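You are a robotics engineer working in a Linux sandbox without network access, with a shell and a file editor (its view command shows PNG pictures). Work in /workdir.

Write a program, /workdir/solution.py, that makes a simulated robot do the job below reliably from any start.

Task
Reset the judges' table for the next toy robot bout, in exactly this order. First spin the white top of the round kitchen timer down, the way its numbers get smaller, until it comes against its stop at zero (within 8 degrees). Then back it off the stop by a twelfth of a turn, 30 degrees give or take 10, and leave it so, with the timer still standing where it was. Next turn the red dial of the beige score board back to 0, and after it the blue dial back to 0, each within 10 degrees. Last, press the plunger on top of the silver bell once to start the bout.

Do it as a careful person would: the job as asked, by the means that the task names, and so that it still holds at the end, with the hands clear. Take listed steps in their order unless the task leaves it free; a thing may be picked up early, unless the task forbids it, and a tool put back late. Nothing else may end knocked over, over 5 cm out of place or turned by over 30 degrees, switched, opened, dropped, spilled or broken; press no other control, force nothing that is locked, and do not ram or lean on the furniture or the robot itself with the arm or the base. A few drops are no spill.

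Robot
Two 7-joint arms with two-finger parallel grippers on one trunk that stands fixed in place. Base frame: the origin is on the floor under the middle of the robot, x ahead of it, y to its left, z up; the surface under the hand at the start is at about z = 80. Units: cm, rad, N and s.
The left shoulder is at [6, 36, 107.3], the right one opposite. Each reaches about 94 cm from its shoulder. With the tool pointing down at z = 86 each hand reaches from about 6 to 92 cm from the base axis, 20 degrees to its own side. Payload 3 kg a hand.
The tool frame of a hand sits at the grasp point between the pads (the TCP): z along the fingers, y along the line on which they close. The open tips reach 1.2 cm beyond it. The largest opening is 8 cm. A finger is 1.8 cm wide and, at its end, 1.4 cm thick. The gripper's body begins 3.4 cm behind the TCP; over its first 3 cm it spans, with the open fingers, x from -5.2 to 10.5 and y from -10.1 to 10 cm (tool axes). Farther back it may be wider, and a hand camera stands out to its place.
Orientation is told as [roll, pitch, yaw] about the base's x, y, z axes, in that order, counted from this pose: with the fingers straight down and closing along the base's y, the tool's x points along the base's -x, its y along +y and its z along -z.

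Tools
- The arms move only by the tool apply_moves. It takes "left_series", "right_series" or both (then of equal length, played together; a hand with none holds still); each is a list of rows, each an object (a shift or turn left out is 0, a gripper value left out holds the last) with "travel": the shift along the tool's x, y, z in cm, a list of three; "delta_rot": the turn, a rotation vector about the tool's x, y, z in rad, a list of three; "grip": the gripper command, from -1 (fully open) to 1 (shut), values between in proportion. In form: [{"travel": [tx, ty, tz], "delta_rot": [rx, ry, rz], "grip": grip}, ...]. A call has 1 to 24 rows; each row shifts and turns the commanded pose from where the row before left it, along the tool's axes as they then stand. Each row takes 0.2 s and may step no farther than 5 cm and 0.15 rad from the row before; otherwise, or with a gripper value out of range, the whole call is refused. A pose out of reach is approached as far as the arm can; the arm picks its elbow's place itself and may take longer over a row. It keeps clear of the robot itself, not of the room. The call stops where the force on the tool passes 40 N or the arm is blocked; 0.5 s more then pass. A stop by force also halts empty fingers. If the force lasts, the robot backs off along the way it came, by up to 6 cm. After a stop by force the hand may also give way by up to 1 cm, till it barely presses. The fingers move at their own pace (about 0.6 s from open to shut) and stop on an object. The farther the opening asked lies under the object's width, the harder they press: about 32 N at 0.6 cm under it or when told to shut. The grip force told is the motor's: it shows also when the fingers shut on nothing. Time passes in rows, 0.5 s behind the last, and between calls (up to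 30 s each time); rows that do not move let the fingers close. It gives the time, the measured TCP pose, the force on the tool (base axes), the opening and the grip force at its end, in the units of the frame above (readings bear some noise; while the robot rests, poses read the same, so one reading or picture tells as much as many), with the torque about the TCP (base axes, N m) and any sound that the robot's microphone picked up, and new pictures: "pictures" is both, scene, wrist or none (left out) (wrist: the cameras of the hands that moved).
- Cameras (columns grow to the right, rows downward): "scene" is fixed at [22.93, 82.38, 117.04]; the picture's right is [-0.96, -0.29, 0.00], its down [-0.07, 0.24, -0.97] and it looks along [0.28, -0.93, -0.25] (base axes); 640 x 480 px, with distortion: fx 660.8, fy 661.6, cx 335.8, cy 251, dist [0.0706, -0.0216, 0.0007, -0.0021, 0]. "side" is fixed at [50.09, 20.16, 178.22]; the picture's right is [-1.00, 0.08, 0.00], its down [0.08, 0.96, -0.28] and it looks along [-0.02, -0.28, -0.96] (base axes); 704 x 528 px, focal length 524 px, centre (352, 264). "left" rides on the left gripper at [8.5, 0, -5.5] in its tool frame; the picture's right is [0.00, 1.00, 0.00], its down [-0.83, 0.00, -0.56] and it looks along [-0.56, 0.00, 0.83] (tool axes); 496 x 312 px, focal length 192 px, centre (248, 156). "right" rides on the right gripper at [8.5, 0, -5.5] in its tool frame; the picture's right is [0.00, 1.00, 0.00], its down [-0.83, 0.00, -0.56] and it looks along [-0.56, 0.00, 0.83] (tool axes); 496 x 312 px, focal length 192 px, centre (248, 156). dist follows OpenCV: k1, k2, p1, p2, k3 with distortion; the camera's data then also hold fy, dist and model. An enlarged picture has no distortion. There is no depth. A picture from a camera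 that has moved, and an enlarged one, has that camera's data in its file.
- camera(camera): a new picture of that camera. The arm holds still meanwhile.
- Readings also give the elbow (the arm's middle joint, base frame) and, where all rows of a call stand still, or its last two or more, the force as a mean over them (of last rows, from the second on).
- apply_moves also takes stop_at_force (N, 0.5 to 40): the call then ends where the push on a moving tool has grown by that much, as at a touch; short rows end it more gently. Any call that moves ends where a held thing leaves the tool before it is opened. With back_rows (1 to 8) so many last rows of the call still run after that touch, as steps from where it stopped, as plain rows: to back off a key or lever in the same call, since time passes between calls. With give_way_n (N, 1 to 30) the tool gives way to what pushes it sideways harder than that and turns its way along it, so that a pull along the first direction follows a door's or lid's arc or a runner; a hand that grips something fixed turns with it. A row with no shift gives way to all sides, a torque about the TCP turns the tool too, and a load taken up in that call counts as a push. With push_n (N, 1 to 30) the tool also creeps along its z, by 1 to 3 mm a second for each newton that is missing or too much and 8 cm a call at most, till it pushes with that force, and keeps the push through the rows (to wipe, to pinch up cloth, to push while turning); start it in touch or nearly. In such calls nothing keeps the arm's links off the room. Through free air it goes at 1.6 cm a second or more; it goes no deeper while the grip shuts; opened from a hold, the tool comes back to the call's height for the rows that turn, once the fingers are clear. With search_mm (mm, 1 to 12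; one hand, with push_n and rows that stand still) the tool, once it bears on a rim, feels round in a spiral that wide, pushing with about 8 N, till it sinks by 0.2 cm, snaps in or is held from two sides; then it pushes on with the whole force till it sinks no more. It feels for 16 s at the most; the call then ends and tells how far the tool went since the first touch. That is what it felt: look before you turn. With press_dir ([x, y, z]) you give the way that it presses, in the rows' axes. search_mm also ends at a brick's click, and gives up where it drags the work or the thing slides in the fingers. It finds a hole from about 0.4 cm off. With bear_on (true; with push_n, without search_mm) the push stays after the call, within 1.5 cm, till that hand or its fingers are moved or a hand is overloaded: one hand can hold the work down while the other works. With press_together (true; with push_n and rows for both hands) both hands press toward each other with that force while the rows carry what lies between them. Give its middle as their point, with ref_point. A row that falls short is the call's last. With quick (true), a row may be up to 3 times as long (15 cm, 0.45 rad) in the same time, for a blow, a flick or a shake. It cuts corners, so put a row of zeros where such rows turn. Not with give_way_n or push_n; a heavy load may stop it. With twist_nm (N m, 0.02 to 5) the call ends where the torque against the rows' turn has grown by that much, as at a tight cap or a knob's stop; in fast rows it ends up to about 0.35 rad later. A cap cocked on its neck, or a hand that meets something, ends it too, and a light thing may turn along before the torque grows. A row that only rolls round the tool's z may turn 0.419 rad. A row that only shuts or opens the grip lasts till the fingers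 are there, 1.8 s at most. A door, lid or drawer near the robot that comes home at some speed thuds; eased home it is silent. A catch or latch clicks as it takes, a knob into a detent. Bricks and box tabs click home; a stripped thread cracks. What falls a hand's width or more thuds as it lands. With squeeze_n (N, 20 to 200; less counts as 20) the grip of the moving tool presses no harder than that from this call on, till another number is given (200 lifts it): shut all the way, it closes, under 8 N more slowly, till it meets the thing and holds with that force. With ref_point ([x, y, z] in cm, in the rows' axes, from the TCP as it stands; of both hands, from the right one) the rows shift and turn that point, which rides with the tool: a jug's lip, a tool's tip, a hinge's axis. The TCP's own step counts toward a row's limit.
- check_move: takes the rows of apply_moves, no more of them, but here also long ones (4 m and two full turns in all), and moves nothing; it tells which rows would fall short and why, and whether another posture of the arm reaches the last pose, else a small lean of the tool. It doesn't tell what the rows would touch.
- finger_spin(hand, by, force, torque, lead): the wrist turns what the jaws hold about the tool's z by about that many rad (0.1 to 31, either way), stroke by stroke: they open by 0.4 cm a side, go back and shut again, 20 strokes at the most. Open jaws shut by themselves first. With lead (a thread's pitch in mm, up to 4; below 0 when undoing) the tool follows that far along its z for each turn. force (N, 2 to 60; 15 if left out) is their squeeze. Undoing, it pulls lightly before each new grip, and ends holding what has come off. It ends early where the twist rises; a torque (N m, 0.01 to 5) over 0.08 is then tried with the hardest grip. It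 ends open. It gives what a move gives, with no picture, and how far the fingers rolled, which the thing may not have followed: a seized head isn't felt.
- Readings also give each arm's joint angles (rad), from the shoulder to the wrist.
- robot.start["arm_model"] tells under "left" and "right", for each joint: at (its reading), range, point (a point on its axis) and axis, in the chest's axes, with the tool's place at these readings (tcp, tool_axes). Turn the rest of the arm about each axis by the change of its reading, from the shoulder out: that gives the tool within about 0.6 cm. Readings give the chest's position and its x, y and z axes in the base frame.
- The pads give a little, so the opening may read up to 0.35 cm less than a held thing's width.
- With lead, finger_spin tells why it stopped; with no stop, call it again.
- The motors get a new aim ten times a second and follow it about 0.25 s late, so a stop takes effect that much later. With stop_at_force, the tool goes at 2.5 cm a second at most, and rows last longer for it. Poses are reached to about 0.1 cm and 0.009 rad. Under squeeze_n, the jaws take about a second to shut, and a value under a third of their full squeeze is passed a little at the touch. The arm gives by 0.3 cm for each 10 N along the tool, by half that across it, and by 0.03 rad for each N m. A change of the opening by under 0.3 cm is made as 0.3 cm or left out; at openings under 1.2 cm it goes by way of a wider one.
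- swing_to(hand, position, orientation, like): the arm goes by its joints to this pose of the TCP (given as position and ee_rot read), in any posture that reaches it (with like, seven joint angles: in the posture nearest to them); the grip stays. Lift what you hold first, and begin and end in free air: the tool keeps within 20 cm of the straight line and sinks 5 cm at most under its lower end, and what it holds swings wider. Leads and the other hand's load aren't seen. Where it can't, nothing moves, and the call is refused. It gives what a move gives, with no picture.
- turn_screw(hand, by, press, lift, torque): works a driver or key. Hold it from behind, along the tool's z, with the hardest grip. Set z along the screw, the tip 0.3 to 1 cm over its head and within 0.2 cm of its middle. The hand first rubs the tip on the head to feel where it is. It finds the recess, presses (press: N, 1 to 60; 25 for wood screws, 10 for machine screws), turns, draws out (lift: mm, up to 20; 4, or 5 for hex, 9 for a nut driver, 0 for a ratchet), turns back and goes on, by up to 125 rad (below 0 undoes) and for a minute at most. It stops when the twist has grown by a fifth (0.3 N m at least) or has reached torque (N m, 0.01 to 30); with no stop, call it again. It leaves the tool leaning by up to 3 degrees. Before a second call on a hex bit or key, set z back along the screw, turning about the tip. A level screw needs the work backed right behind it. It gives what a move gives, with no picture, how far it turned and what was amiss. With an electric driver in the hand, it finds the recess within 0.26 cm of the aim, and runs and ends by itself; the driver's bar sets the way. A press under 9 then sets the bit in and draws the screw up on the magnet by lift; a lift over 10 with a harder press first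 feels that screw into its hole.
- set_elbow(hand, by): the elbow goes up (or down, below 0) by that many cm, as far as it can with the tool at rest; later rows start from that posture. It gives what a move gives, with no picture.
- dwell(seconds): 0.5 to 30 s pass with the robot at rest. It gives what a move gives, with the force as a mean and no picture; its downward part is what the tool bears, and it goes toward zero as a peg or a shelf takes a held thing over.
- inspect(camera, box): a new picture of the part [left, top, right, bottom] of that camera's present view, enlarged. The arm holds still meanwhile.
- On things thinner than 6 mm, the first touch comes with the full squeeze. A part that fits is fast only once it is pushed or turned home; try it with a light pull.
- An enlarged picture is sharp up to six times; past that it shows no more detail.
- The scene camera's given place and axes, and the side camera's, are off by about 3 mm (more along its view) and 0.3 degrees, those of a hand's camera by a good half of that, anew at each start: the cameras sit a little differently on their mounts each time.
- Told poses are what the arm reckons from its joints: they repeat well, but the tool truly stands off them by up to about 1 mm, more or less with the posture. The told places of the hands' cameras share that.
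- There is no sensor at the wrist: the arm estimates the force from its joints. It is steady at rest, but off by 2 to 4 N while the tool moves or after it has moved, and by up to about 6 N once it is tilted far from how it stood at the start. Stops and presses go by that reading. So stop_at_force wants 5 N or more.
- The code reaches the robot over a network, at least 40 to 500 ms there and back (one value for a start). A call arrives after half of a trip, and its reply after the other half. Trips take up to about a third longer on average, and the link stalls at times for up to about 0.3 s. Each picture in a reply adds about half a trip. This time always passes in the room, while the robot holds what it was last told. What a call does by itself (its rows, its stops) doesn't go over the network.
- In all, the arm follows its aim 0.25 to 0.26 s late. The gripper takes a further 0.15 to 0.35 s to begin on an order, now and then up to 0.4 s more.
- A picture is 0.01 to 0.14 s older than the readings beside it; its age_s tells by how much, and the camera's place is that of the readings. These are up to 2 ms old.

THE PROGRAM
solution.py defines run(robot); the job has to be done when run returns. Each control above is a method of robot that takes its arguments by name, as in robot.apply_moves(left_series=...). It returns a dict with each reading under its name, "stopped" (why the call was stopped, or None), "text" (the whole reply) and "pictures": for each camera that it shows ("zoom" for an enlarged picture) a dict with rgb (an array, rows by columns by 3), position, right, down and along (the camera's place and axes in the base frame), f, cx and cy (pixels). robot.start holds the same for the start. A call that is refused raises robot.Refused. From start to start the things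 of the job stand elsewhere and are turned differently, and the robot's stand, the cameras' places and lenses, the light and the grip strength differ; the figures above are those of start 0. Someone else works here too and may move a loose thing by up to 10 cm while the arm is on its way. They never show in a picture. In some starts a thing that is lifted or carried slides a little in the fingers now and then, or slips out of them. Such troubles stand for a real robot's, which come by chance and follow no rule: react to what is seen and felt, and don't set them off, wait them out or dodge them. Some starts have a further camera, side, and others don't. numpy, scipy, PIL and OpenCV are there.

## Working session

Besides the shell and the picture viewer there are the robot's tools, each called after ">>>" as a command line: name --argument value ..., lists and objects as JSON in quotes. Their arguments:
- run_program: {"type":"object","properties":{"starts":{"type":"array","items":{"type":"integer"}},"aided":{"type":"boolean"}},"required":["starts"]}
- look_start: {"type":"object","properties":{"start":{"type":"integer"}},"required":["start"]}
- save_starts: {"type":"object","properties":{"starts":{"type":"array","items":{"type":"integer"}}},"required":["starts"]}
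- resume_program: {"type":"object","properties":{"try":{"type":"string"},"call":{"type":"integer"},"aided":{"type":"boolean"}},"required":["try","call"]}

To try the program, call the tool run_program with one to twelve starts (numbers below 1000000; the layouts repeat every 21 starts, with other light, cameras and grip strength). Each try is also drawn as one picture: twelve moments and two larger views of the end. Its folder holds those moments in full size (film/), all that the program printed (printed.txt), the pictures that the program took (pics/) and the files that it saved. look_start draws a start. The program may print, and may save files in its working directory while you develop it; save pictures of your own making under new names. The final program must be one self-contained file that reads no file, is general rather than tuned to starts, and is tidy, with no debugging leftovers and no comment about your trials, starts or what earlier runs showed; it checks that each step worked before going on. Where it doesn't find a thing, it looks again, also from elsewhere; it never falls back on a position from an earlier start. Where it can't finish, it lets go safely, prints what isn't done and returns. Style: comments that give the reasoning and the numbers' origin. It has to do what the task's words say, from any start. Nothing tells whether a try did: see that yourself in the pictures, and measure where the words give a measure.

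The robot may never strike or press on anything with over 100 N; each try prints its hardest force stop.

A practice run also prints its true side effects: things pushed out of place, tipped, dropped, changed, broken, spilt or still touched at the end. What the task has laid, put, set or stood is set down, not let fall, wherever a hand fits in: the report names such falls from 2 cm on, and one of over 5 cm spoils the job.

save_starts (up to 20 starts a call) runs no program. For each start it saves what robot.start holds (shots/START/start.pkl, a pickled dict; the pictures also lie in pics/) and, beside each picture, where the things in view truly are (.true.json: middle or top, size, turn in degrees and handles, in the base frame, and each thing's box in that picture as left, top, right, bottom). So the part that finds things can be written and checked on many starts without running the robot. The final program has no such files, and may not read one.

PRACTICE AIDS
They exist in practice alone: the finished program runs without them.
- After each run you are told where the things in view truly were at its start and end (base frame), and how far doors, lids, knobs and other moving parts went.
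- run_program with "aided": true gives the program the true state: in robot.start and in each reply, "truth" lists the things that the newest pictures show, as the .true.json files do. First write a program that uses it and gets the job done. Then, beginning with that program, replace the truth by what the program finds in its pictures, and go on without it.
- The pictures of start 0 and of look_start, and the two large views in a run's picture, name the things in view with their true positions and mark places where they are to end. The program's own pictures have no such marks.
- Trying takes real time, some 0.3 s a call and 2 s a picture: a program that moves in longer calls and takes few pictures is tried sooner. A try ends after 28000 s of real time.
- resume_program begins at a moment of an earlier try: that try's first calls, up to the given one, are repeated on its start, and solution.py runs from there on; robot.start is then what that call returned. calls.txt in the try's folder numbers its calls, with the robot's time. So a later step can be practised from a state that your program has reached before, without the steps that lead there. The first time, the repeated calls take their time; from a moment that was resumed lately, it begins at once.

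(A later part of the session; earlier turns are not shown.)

View /workdir/dev/m_side0.png

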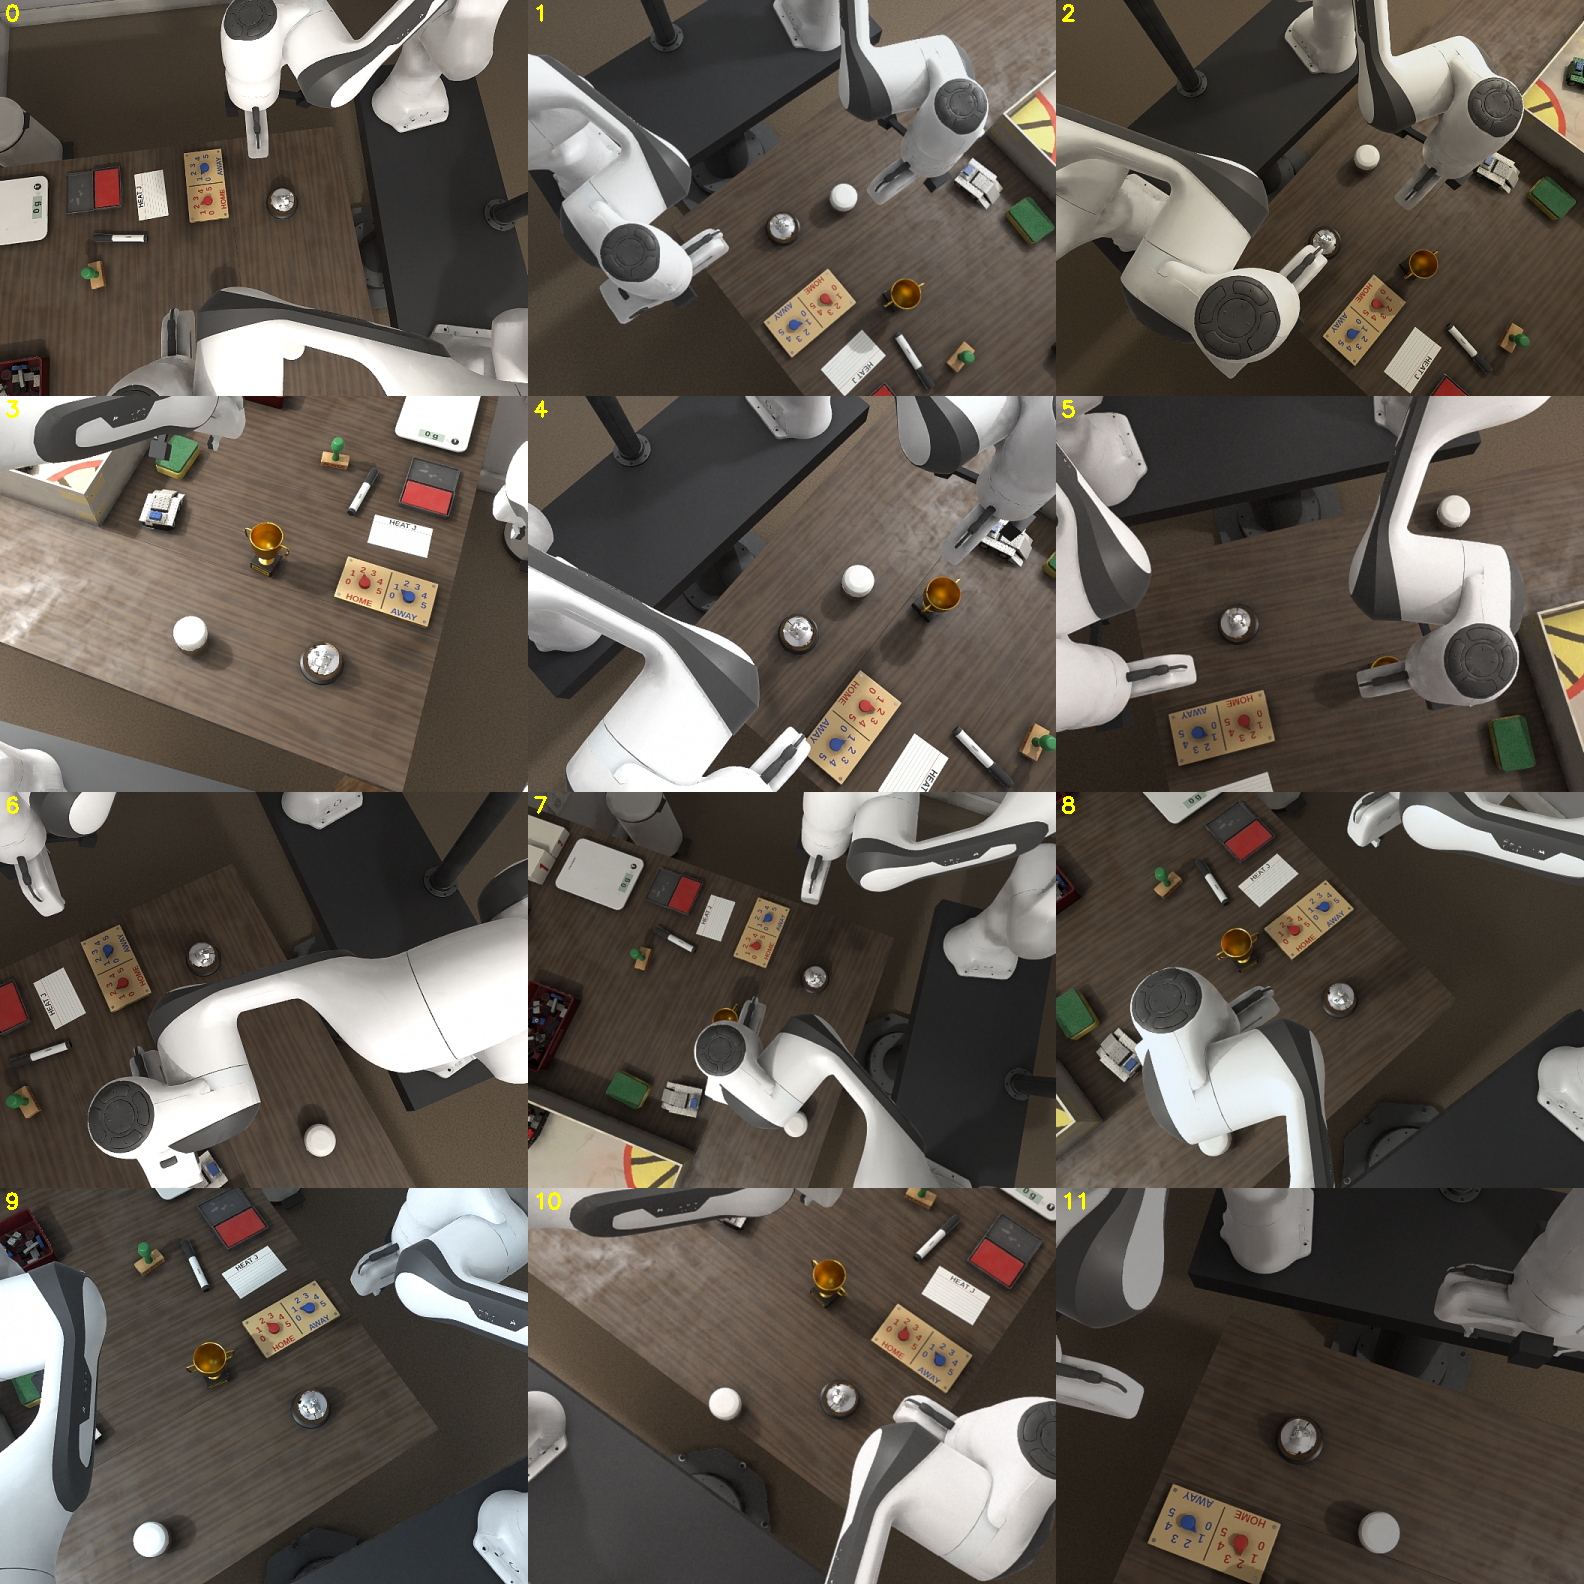

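View /workdir/dev/m_scene0.png

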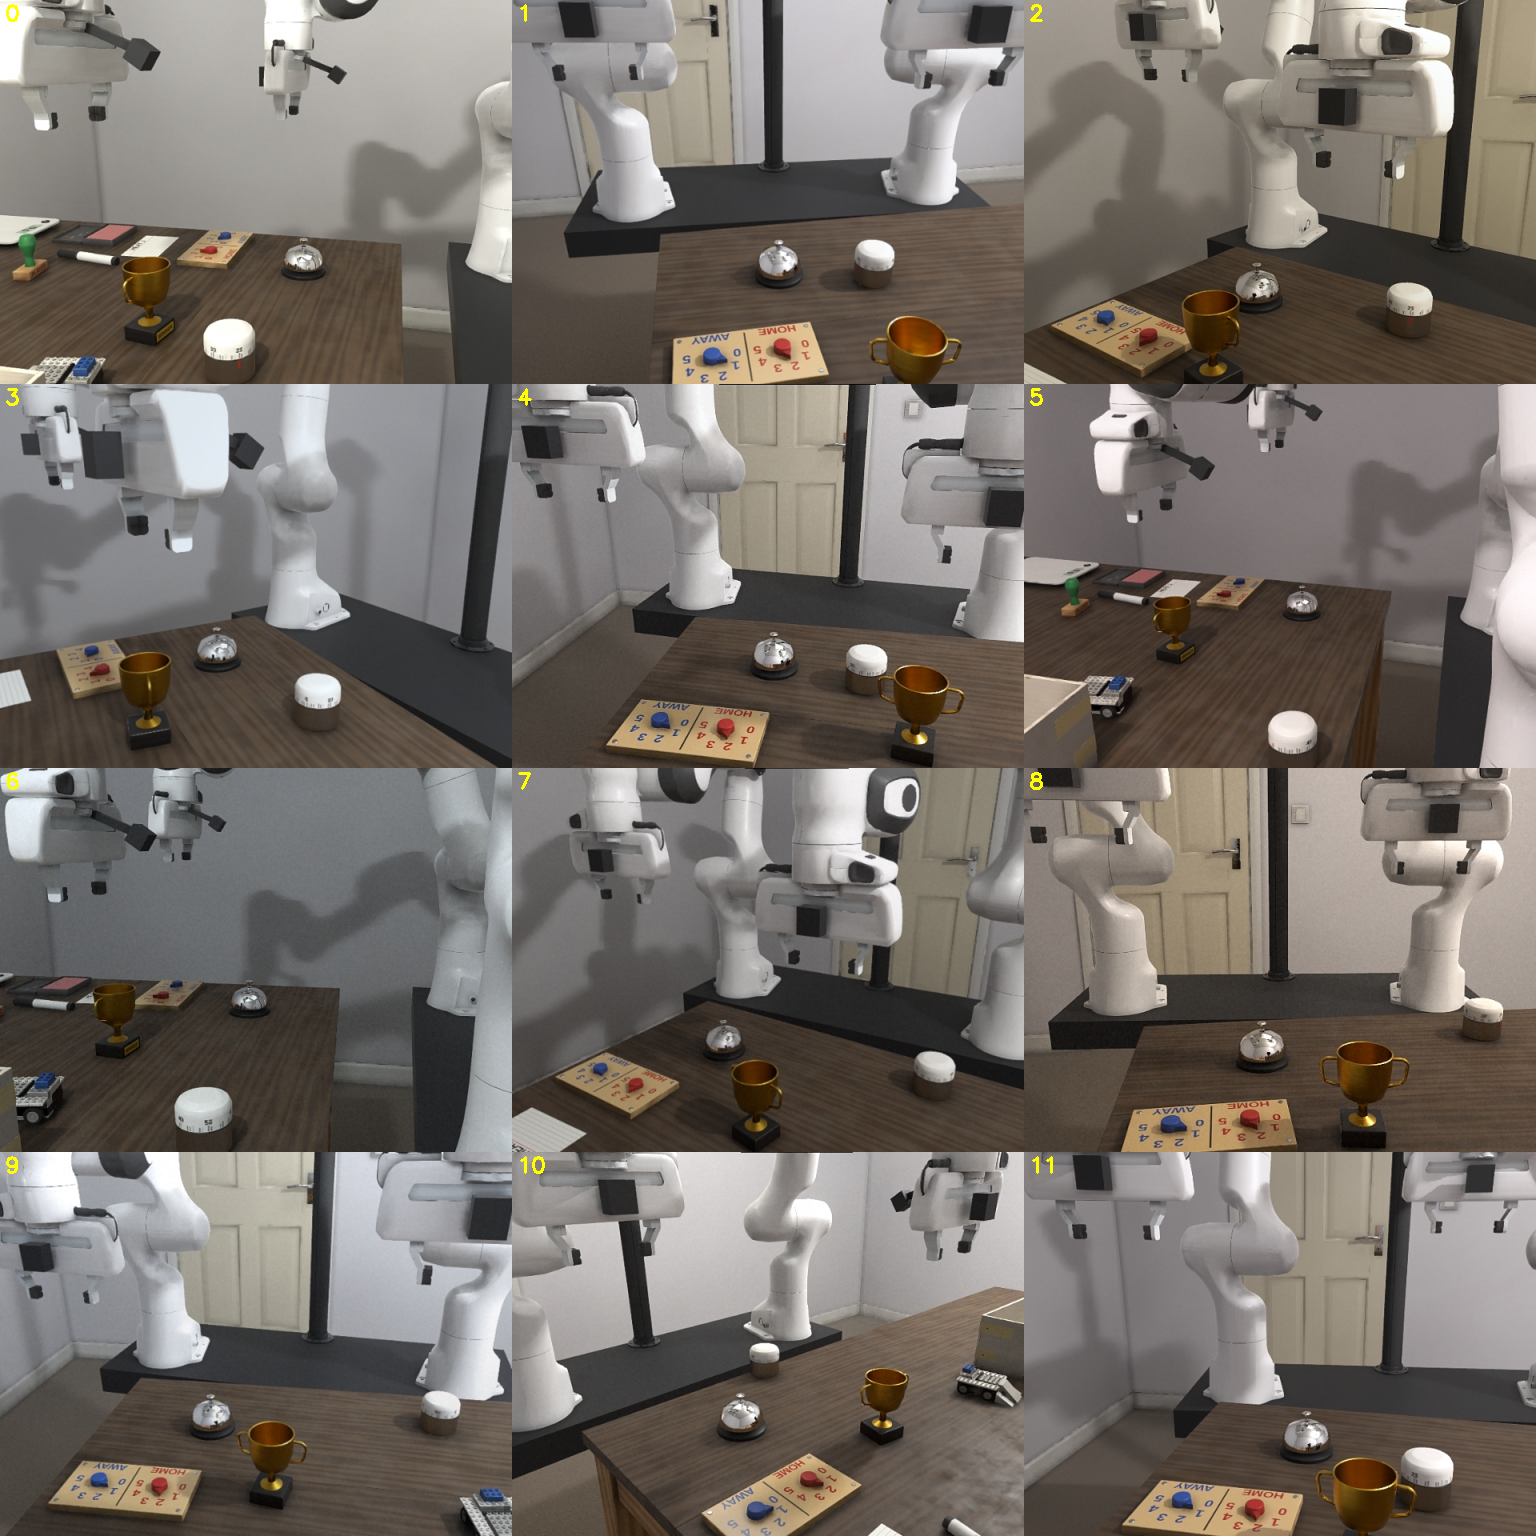

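View /workdir/dev/m_side1.png

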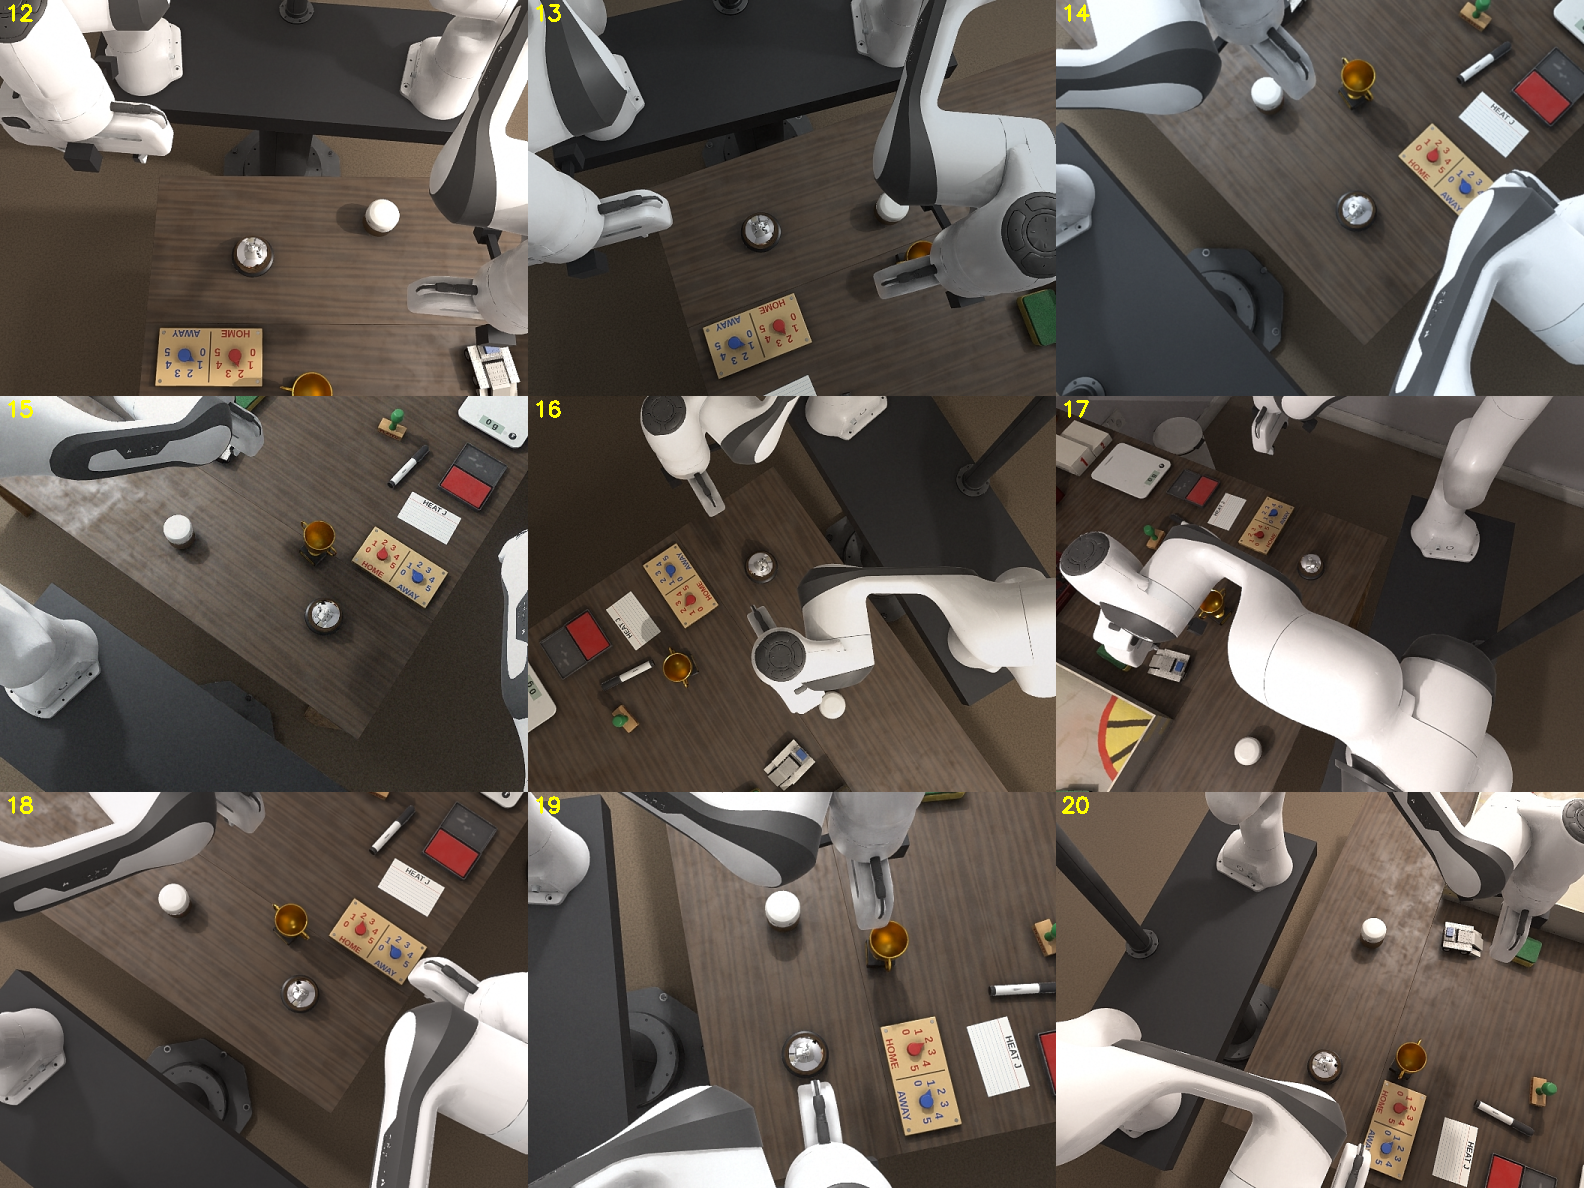

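```bash
cd /workdir; python3 - <<'E'
import pickle,numpy as np,cv2,json
ims=[]
for i in range(21):
    s=pickle.load(open(f'shots/{i}/start.pkl','rb'))
    th={t['name']:t for t in json.load(open(f'shots/{i}/pics/000_scene.true.json'))['things']}
    b=th['dial']['box']; cx=(b[0]+b[2])//2; cy=b[3]
    im=cv2.copyMakeBorder(s['pictures']['scene']['rgb'][...,::-1],60,60,60,60,0)
    c=cv2.resize(im[cy+10:cy+110,cx+10:cx+110],(220,220),interpolation=cv2.INTER_CUBIC)
    cv2.putText(c,str(i),(5,20),0,0.7,(0,255,255),2)
    ims.append(c)
cv2.imwrite('dev/t.png',np.vstack([np.hstack(ims[r:r+7]) for r in range(0,21,7)]))
E
```

```text
(no output)
```

View /workdir/dev/t.png

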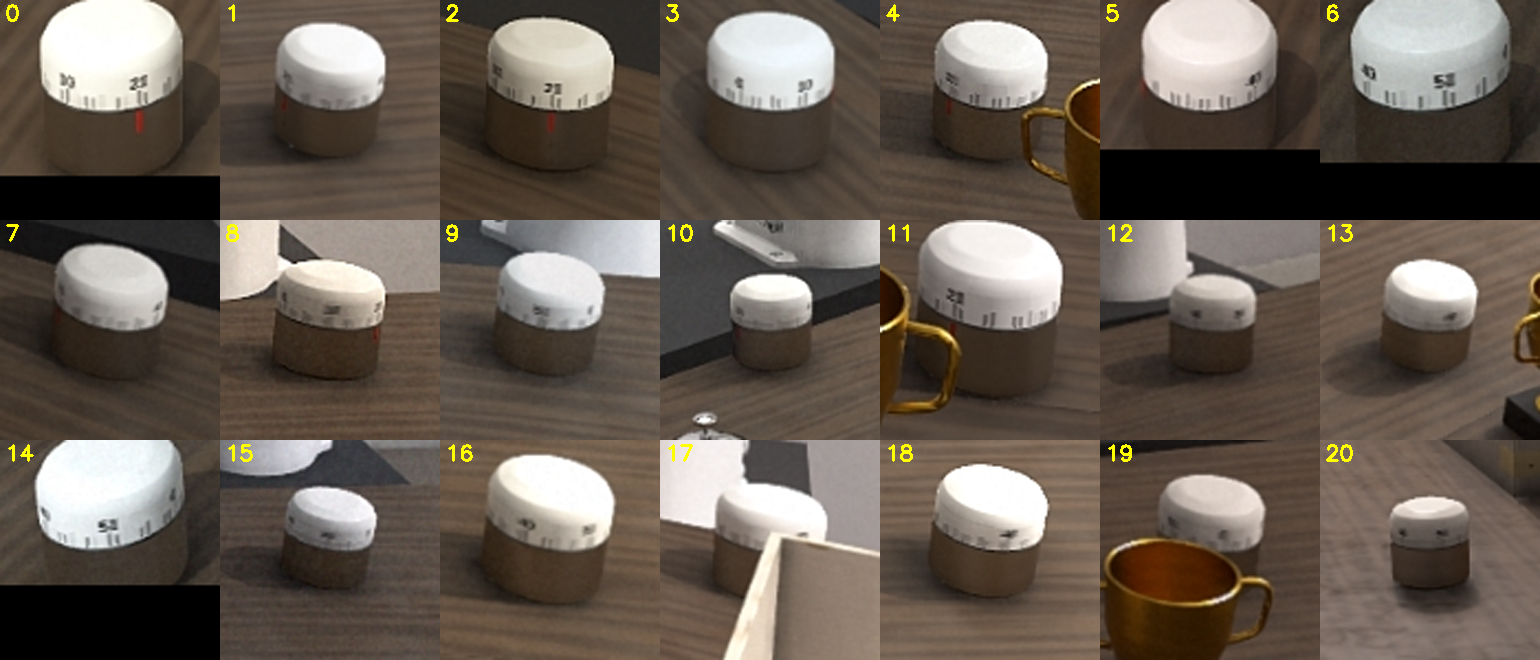

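```bash
cd /workdir; cat > dev/base.py <<'E'
import math, pickle, time
import numpy as np, cv2
from scipy.spatial.transform import Rotation as Rot
DOWN = np.diag([-1.0, 1.0, -1.0])
def rz(a): return Rot.from_rotvec([0,0,a]).as_matrix()
def ry(a): return Rot.from_rotvec([0,a,0]).as_matrix()
def rx(a): return Rot.from_rotvec([a,0,0]).as_matrix()
def tool(yaw,pitch=0.0,roll=0.0): return rz(yaw)@ry(pitch)@rx(roll)@DOWN
class Bot:
    def __init__(s,robot):
        s.r=robot; s.last=robot.start; s.truth={}; s.note(robot.start); s.n=0
    def note(s,r):
        if 'left_position' in r: s.last=r
        t=r.get('truth')
        if t:
            if isinstance(t,dict): t=t.get('things',t)
            for x in t: s.truth[x['name']]=x
        return r
    def pose(s,h):
        return np.array(s.last[h+'_position'],float), Rot.from_euler('xyz',s.last[h+'_ee_rot']).as_matrix()@DOWN
    def rows(s,h,p,R,step=4.5,turn=0.14,grip=None,start=None):
        p0,R0=start or s.pose(h)
        p=np.array(p,float)
        rv=Rot.from_matrix(R0.T@R).as_rotvec()
        n=max(1,int(math.ceil(max(np.linalg.norm(p-p0)/step,np.linalg.norm(rv)/turn))))
        out=[]
        for i in range(n):
            Ri=R0@Rot.from_rotvec(rv*i/n).as_matrix()
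            row={'travel':list(map(float,Ri.T@(p-p0)/n)),'delta_rot':list(map(float,rv/n))}
            if grip is not None: row['grip']=grip
            out.append(row)
        return out
    def play(s,h,rows,**k):
        for i in range(0,len(rows),24):
            r=s.note(s.r.apply_moves(**{h+'_series':rows[i:i+24]},**k))
            if r['stopped']: print('STOPPED',r['stopped']); break
        return r
    def go(s,h,p,R,step=4.5,turn=0.14,grip=None,**k):
        r=s.play(h,s.rows(h,p,R,step,turn,grip),**k)
        return r
    def show(s,h,tag=''):
        l=s.last
        print(tag,'t',l['time_s'],l[h+'_position'],l[h+'_ee_rot'],'F',l[h+'_ft_force'],'M',l[h+'_moment'],'open',l[h+'_opening'],l[h+'_grip_force'],'q',l[h+'_joint angles'])
    def state(s,tag=''):
        r=s.note(s.r.camera(camera='scene'))
        t=s.truth
        print(tag,'t',r.get('time_s'),'dial',t['dial']['now'],'timer',t['kitchen timer']['centre'],t['kitchen timer']['yaw'],t['kitchen timer']['tilt'],'red',t.get('red score dial',{}).get('now'),'blue',t.get('blue score dial',{}).get('now'))
def project(pic,P):
    d=np.asarray(P,float)-pic['position']
    z=d@pic['along']; x=d@pic['right']/z; y=d@pic['down']/z
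    if 'dist' in pic:
        k1,k2,p1,p2,k3=pic['dist']; r2=x*x+y*y; g=1+k1*r2+k2*r2*r2+k3*r2**3
        x,y=x*g+2*p1*x*y+p2*(r2+2*x*x), y*g+p1*(r2+2*y*y)+2*p2*x*y
    return np.stack([pic['cx']+pic['f']*x,pic['cy']+pic.get('fy',pic['f'])*y],-1)
def zoom(b,cam,P,half):
    pic=b.note(b.r.camera(camera=cam))['pictures'][cam]
    u,v=project(pic,P); H,W=pic['rgb'].shape[:2]
    box=[int(max(0,u-half)),int(max(0,v-half)),int(min(W,u+half)),int(min(H,v+half))]
    r=b.note(b.r.inspect(camera=cam,box=box))
    z=r['pictures']['zoom']
    print('zoom',cam,box,{k:(v if k!='rgb' else v.shape) for k,v in z.items()})
    return z
E
cat dev/base.py > solution.py; cat >> solution.py <<'E'
def run(robot):
    b=Bot(robot)
    print(type(robot.start['truth']), [k for k in robot.start])
    b.state('start')
    r=b.note(robot.dwell(seconds=30)); print(r['text'])
    b.state('after 30')
    T=np.array(b.truth['dial']['pivot']); red=np.array(b.truth['red score dial']['pivot']); blue=np.array(b.truth['blue score dial']['pivot']); bell=np.array(b.truth['bell plunger']['centre'])
    zoom(b,'scene',T,45); zoom(b,'scene',bell-[0,0,2],50); zoom(b,'scene',red,40); zoom(b,'side',(red+blue)/2,55)
    r=b.go('left',T+[0,0,14],tool(0)); print(r['text'])
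    zoom(b,'left',T,45)
    r=b.go('left',T+[0,0,6],tool(0))
    zoom(b,'left',T,70)
    r=b.go('left',T+[0,15,25],tool(0))
    r=b.go('right',(red+blue)/2+[0,0,14],tool(0))
    zoom(b,'right',(red+blue)/2,110)
    r=b.go('right',blue+[0,0,6],tool(0))
    zoom(b,'right',blue,70)
    r=b.go('right',blue+[0,0,14],tool(0))
    r=b.go('right',bell+[0,0,10],tool(0))
    zoom(b,'right',bell-[0,0,2],60)
    r=b.go('right',bell+[0,0,4],tool(0))
    zoom(b,'right',bell-[0,0,2],70)
    b.state('end')
E
```

```text
(no output)
```

>>> run_program --starts '[1]' --aided true

```text
start 1: the program ran to its end; ended at 50 s after 32 calls; force stops 0; side effects: none; picture: runs/003_start1/film.png
truly, at the start (base frame, cm): dial middle [49.5, 8.9, 84.8], turned to 119.3 degrees (shut 0.0, open 355.0); red score dial middle [65.5, -8.2, 81.7], turned to 80.0 degrees (shut 0.0, open 200.0); blue score dial middle [65.9, -17.1, 81.7], turned to 40.0 degrees (shut 0.0, open 200.0); bell plunger middle [46.4, -6.4, 86.1], slid to -0.0 (shut 0.0, open 0.6); kitchen timer middle [49.5, 8.9, 81.7], turned 19.0 degrees; trophy cup middle [74.9, 5.2, 85.3], turned -97.0 degrees; blue armour brick middle [61.6, 37.0, 84.2], turned 13.0 degrees; bout bell middle [46.4, -6.4, 82.6], turned -87.0 degrees; white flipper toy robot rear wheels middle [61.9, 37.1, 81.1], turned to -0.0 degrees (shut 0.0, open 360.0); white flipper toy robot middle [65.5, 38.0, 81.9], turned 13.0 degrees; grey scoop of the white robot middle [67.2, 38.4, 82.4], turned to -0.0 degrees (shut 0.0, open 70.0); white flipper toy robot front wheels middle [66.2, 38.1, 81.1], turned to -0.0 degrees (shut 0.0, open 360.0)
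truly, at the end (base frame, cm): dial middle [49.5, 8.9, 84.8], turned to 114.3 degrees (shut 0.0, open 355.0); red score dial middle [65.5, -8.2, 81.7], turned to 80.0 degrees (shut 0.0, open 200.0); blue score dial middle [65.9, -17.1, 81.7], turned to 40.0 degrees (shut 0.0, open 200.0); bell plunger middle [46.4, -6.4, 86.1], slid to -0.0 (shut 0.0, open 0.6); bout bell middle [46.4, -6.4, 82.6], turned -87.0 degrees; kitchen timer middle [49.5, 8.9, 81.7], turned 19.0 degrees; blue armour brick middle [61.6, 37.0, 84.2], turned 13.0 degrees; trophy cup middle [74.9, 5.2, 85.3], turned -97.0 degrees; white flipper toy robot rear wheels middle [61.9, 37.1, 81.1], turned to -0.0 degrees (shut 0.0, open 360.0); white flipper toy robot middle [65.5, 38.0, 81.9], turned 13.0 degrees; grey scoop of the white robot middle [67.2, 38.4, 82.4], turned to -0.0 degrees (shut 0.0, open 70.0); white flipper toy robot front wheels middle [66.2, 38.1, 81.1], turned to -0.0 degrees (shut 0.0, open 360.0); index card middle [80.2, -11.5, 80.0], turned -84.0 degrees; marker pen middle [87.6, -0.6, 80.9], turned -5.0 degrees; sponge middle [79.3, 41.5, 81.6]
truly, parts that move: dial turns from 0 (shut) to 355 (open) degrees: 119.3 at the start, 114.3 to 119.3 on the way, 114.3 at the end; red score dial turns from 0 (shut) to 200 (open) degrees: 80 at the start, 80 to 80 on the way, 80 at the end; blue score dial turns from 0 (shut) to 200 (open) degrees: 40 at the start, 40 to 40 on the way, 40 at the end; bell plunger slides from 0 (shut) to 6 (open) mm: -0 at the start, -0 to -0 on the way, -0 at the end; white flipper toy robot rear wheels turns from 0 (shut) to 360 (open) degrees: -0 at the start, -0 to -0 on the way, -0 at the end; grey scoop of the white robot turns from 0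 (shut) to 70 (open) degrees: -0 at the start, -0 to -0 on the way, -0 at the end; white flipper toy robot front wheels turns from 0 (shut) to 360 (open) degrees: -0 at the start, -0 to -0 on the way, -0 at the end
: [49.49, 8.86, 97.88]
left_ee_rot: [0.0, -0.002, 0.0]
left_ft_force: [0.0, 0.2, -1.0]
left_moment: [-0.03, 0.07, 0.08]
left_opening: 8.01
left_grip_force: 0.1
left_joint angles: [0.389, 0.016, 0.169, 2.306, -0.005, 0.819, 0.564]
left_elbow: [13.5, 31.4, 138.79]
right_position: [49.18, -29.61, 114.67]
right_ee_rot: [-0.002, -0.002, 0.002]
right_ft_force: [-0.3, -0.7, 0.0]
right_moment: [0.09, -0.01, 0.02]
right_opening: 8.01
right_grip_force: 0.0
right_joint angles: [0.052, -0.386, 0.084, 2.278, 0.031, 1.248, 0.117]
right_elbow: [1.69, -35.51, 139.69]
left joints allow a turn about the tool's z of: [4.189, -1.396]
chest position: [0.02, 0.01, 107.31]
chest axes: [[1.0, 0.0, 0.0], [0.0, 1.0, 0.0], [0.0, 0.0, 1.0]]
zoom left [203, 74, 293, 164] {'position': array([ 40.98,   8.82, 103.43]), 'right': array([-1.6e-03,  1.0e+00,  6.0e-04]), 'down': array([0.826 , 0.0009, 0.5636]), 'along': array([ 0.5636,  0.0014, -0.826 ]), 'f': 665.0, 'cx': 248.0, 'cy': 284.3, 'age_s': 0.116, 'rgb': (312, 496, 3)}
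zoom left [177, 92, 317, 232] {'position': array([41.03,  8.91, 95.47]), 'right': array([-1.9e-03,  1.0e+00,  6.0e-04]), 'down': array([0.8265, 0.0013, 0.5629]), 'along': array([ 0.5629,  0.0015, -0.8265]), 'f': 427.5, 'cx': 250.2, 'cy': 142.6, 'age_s': 0.088, 'rgb': (312, 496, 3)}
zoom right [138, 10, 358, 230] {'position': array([ 56.92, -12.9 , 100.75]), 'right': array([-3.7e-03,  1.0e+00, -1.0e-04]), 'down': array([0.8254, 0.0031, 0.5646]), 'along': array([ 0.5645,  0.002 , -0.8255]), 'f': 272.0, 'cx': 248.0, 'cy': 207.1, 'age_s': 0.114, 'rgb': (312, 496, 3)}
zoom right [178, 95, 318, 235] {'position': array([ 57.23, -17.4 ,  92.57]), 'right': array([3.e-03, 1.e+00, 1.e-04]), 'down': array([ 0.827 , -0.0026,  0.5622]), 'along': array([ 0.5622, -0.0016, -0.827 ]), 'f': 427.5, 'cx': 248.0, 'cy': 135.9, 'age_s': 0.114, 'rgb': (312, 496, 3)}
zoom right [188, 68, 308, 188] {'position': array([ 37.76,  -6.57, 101.56]), 'right': array([-0.0066,  1.    ,  0.0011]), 'down': array([0.825 , 0.0048, 0.5651]), 'along': array([ 0.5651,  0.0046, -0.825 ]), 'f': 498.7, 'cx': 248.0, 'cy': 228.8, 'age_s': 0.115, 'rgb': (312, 496, 3)}
zoom right [180, 94, 320, 234] {'position': array([37.92, -6.54, 95.59]), 'right': array([ 0.0021,  1.    , -0.0046]), 'down': array([0.8294, 0.0009, 0.5586]), 'along': array([ 0.5586, -0.005 , -0.8294]), 'f': 427.5, 'cx': 243.5, 'cy': 138.2, 'age_s': 0.092, 'rgb': (312, 496, 3)}
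end t None dial 114.3 timer [49.5, 8.9, 81.7] 19.0 0 red 80.0 blue 40.0
```

```bash
cd /workdir; ls runs/003_start1 runs/003_start1/pics; head -30 runs/003_start1/printed.txt; cat runs/003_start1/calls.txt; python3 - <<'E'
import glob,cv2,numpy as np
fs=sorted(glob.glob('runs/003_start1/pics/*zoom*.png'))
ims=[cv2.imread(f) for f in fs]
print([i.shape for i in ims])
ims=[cv2.copyMakeBorder(i,0,max(0,480-i.shape[0]),0,max(0,640-i.shape[1]),0)[:480,:640] for i in ims]
cv2.imwrite('dev/t.png',np.vstack([np.hstack(ims[0:2]),np.hstack(ims[2:4])]))
ims=[cv2.imread(f) for f in fs][4:]
cv2.imwrite('dev/t2.png',np.vstack([np.hstack(ims[0:3]),np.hstack(ims[3:6])]))
E
```

```text
runs/003_start1:
calls.txt
film
film.png
pics
printed.txt
solution.py

runs/003_start1/pics:
000_left.json
000_left.png
000_right.json
000_right.png
000_scene.json
000_scene.png
000_side.json
000_side.png
001_scene.json
001_scene.png
004_scene.json
004_scene.png
005_scene.json
005_scene.png
006_zoom.json
006_zoom.png
007_scene.json
007_scene.png
008_zoom.json
008_zoom.png
009_scene.json
009_scene.png
010_zoom.json
010_zoom.png
011_side.json
011_side.png
012_zoom.json
012_zoom.png
014_left.json
014_left.png
015_zoom.json
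015_zoom.png
017_left.json
017_left.png
018_zoom.json
018_zoom.png
022_right.json
022_right.png
023_zoom.json
023_zoom.png
026_right.json
026_right.png
027_zoom.json
027_zoom.png
030_right.json
030_right.png
031_zoom.json
031_zoom.png
034_right.json
034_right.png
035_zoom.json
035_zoom.png
036_scene.json
036_scene.png
<class 'list'> ['stopped', 'text', 'time_s', 'left_position', 'left_ee_rot', 'left_ft_force', 'left_moment', 'left_opening', 'left_grip_force', 'left_joint angles', 'left_elbow', 'right_position', 'right_ee_rot', 'right_ft_force', 'right_moment', 'right_opening', 'right_grip_force', 'right_joint angles', 'right_elbow', 'chest position', 'chest axes', 'truth', 'pictures', 'arm_model']
start t None dial 119.3 timer [49.5, 8.9, 81.7] 19.0 0 red 80.0 blue 40.0
time_s: 30.9
left_position: [57.81, 14.38, 114.61]
left_ee_rot: [0.0, 0.0, 0.0]
left_ft_force: [0.0, -0.1, -0.2]
left_mean force: [0.03, -0.09, -0.04]
left_moment: [-0.01, 0.03, 0.01]
left_opening: 8.01
left_grip_force: 0.1
left_joint angles: [0.314, 0.0, 0.08, 1.873, 0.0, 1.269, 0.396]
left_elbow: [13.6, 32.8, 138.9]
right_position: [49.18, -29.62, 114.67]
right_ee_rot: [-0.002, -0.002, 0.002]
right_ft_force: [0.2, -0.1, -0.2]
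right_mean force: [0.13, -0.07, -0.03]
right_moment: [0.0, 0.02, -0.01]
right_opening: 8.01
right_grip_force: 0.0
right_joint angles: [0.052, -0.386, 0.084, 2.278, 0.031, 1.248, 0.117]
right_elbow: [1.69, -35.51, 139.69]
chest position: [0.02, 0.01, 107.31]
chest axes: [[1.0, 0.0, 0.0], [0.0, 1.0, 0.0], [0.0, 0.0, 1.0]]
after 30 t None dial 116.2 timer [49.5, 8.9, 81.7] 19.0 0 red 80.0 blue 40.0
zoom scene [409, 276, 499, 366] {'position': array([114.09, -14.97, 126.44]), 'right': array([0.1285, 0.9917, 0.    ]), 'down': array([ 0.4313, -0.0559, -0.9005]), 'along': array([-0.893 ,  0.1157, -0.4349]), 'f': 3261.9, 'cx': -311.2, 'cy': -133.1, 'age_s': 0.095, 'rgb': (480, 640, 3)}
zoom scene [284, 265, 384, 365] {'position': array([114.09, -14.97, 126.44]), 'right': array([0.1285, 0.9917, 0.    ]), 'down': array([ 0.4313, -0.0559, -0.9005]), 'along': array([-0.893 ,  0.1157, -0.4349]), 'f': 2936.8, 'cx': 328.5, 'cy': -67.6, 'age_s': 0.092, 'rgb': (480, 640, 3)}
zoom scene [299, 396, 379, 476] {'position': array([114.09, -14.97, 126.44]), 'right': array([0.1285, 0.9917, 0.    ]), 'down': array([ 0.4313, -0.0559, -0.9005]), 'along': array([-0.893 ,  0.1157, -0.4349]), 'f': 3730.4, 'cx': 299.7, 'cy': -883.0, 'age_s': 0.119, 'rgb': (480, 640, 3)}
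zoom side [324, 360, 434, 470] {'position': array([ 68.67, -20.86, 206.36]), 'right': array([0.5922, 0.8058, 0.    ]), 'down': array([ 0.7777, -0.5716, -0.2616]), 'along': array([-0.2108,  0.1549, -0.9652]), 'f': 3481.6, 'cx': 222.4, 'cy': -460.8, 'age_s': 0.111, 'rgb': (528, 704, 3)}
time_s: 34.5
left_position: [49.49, 8.86, 97.88]
1 0.1 s camera
2 30.9 s dwell
3 31.0 s camera
4 31.2 s camera
5 31.4 s inspect
6 31.6 s camera
7 31.9 s inspect
8 32.1 s camera
9 32.3 s inspect
10 32.5 s camera
11 32.8 s inspect
12 34.5 s apply_moves
13 34.6 s camera
14 34.8 s inspect
15 36.0 s apply_moves
16 36.1 s camera
17 36.3 s inspect
18 38.2 s apply_moves
19 41.0 s apply_moves
20 41.2 s camera
21 41.4 s inspect
22 43.5 s apply_moves
23 43.6 s camera
24 43.9 s inspect
25 45.1 s apply_moves
26 46.7 s apply_moves
27 46.9 s camera
28 47.1 s inspect
29 49.2 s apply_moves
30 49.3 s camera
31 49.5 s inspect
32 49.7 s camera
[(480, 640, 3), (480, 640, 3), (480, 640, 3), (528, 704, 3), (312, 496, 3), (312, 496, 3), (312, 496, 3), (312, 496, 3), (312, 496, 3), (312, 496, 3)]
```

View /workdir/dev/t.png

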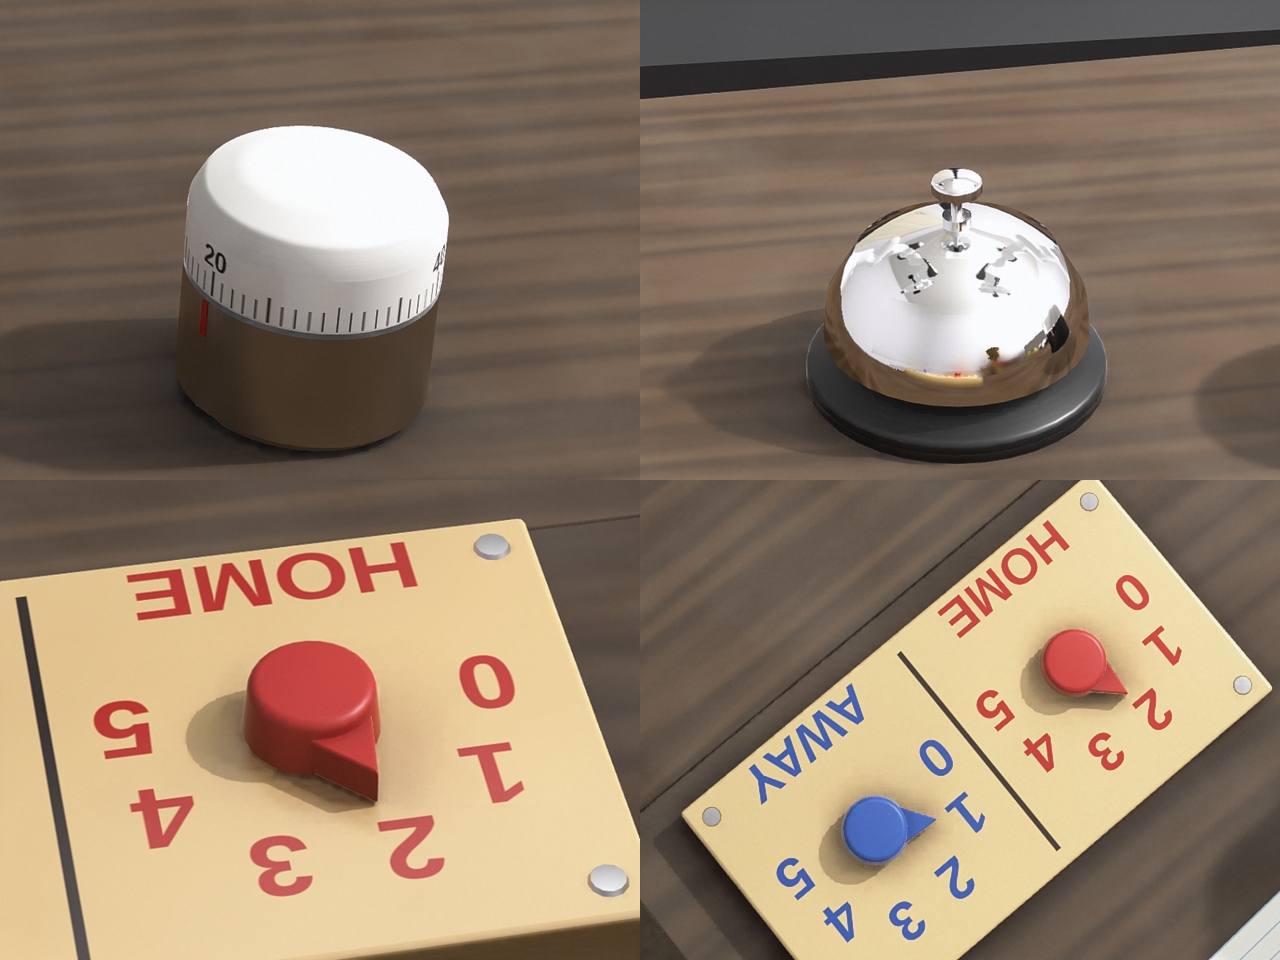

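View /workdir/dev/t2.png

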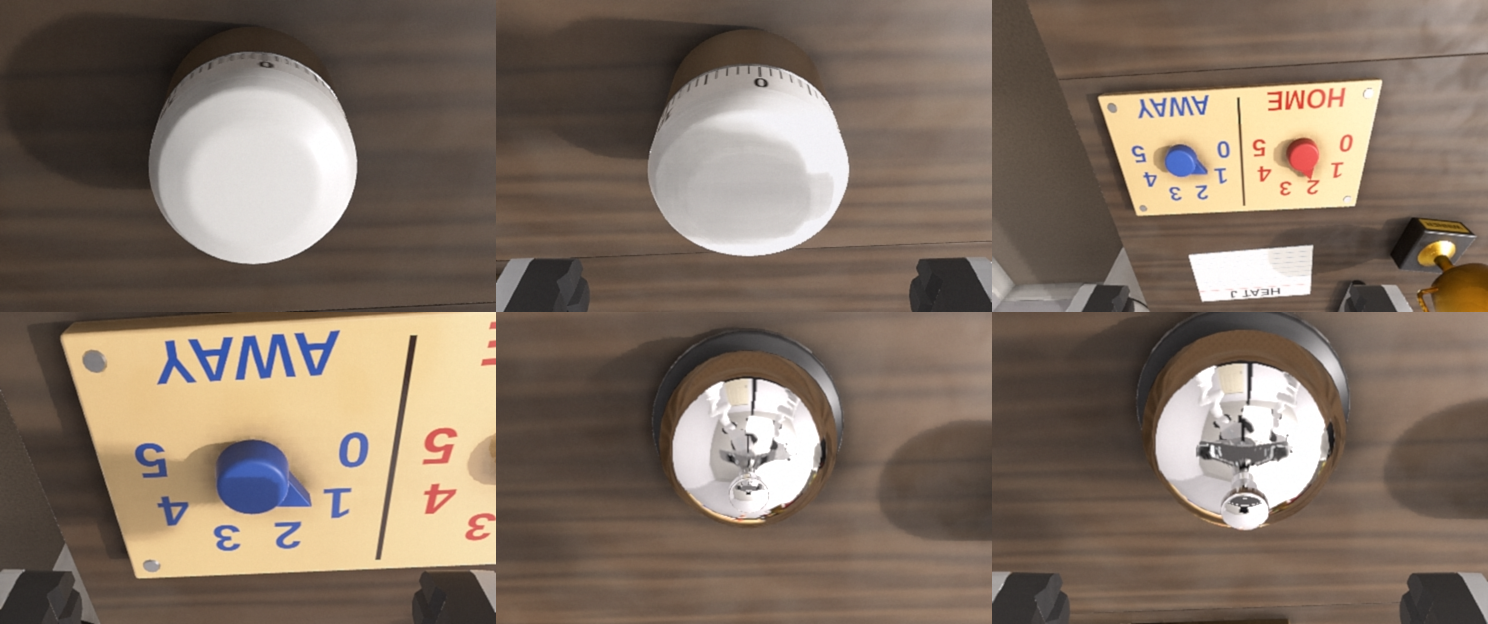

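```bash
cd /workdir; cat dev/base.py > solution.py; cat >> solution.py <<'E'
def run(robot):
    b=Bot(robot)
    b.state('start')
    T=np.array(b.truth['dial']['pivot'])
    h='left'
    b.go(h,[T[0],T[1],96],tool(-1.4))
    b.go(h,[T[0],T[1],96],tool(-1.4))
    b.state('above')
    T=np.array(b.truth['dial']['pivot'])
    b.go(h,[T[0],T[1],85.0],tool(-1.4),step=2)
    b.show(h,'down')
    r=b.play(h,[{'grip':1}],squeeze_n=20); b.show(h,'shut'); print(r['text'])
    b.state('shut')
    zoom(b,'scene',T,60)
    for i in range(4):
        r=b.play(h,[{'delta_rot':[0,0,-0.1]}]*2); b.show(h,'free'); b.state()
    r=b.play(h,[{}]*8,push_n=12,bear_on=True); b.show(h,'push'); print(r['text']); b.state()
    for i in range(9):
        r=b.play(h,[{'delta_rot':[0,0,-0.06]}]*3,push_n=12,bear_on=True); b.show(h,'pushed'); b.state()
    print(r['text'])
    for i in range(3):
        r=b.play(h,[{'delta_rot':[0,0,0.07]}]*3,push_n=12,bear_on=True); b.show(h,'back'); b.state()
    r=b.play(h,[{'grip':-1}]); b.show(h,'open'); b.state()
    p,R=b.pose(h)
    b.go(h,p+[0,0,10],R); b.state()
E
```

```text
(no output)
```

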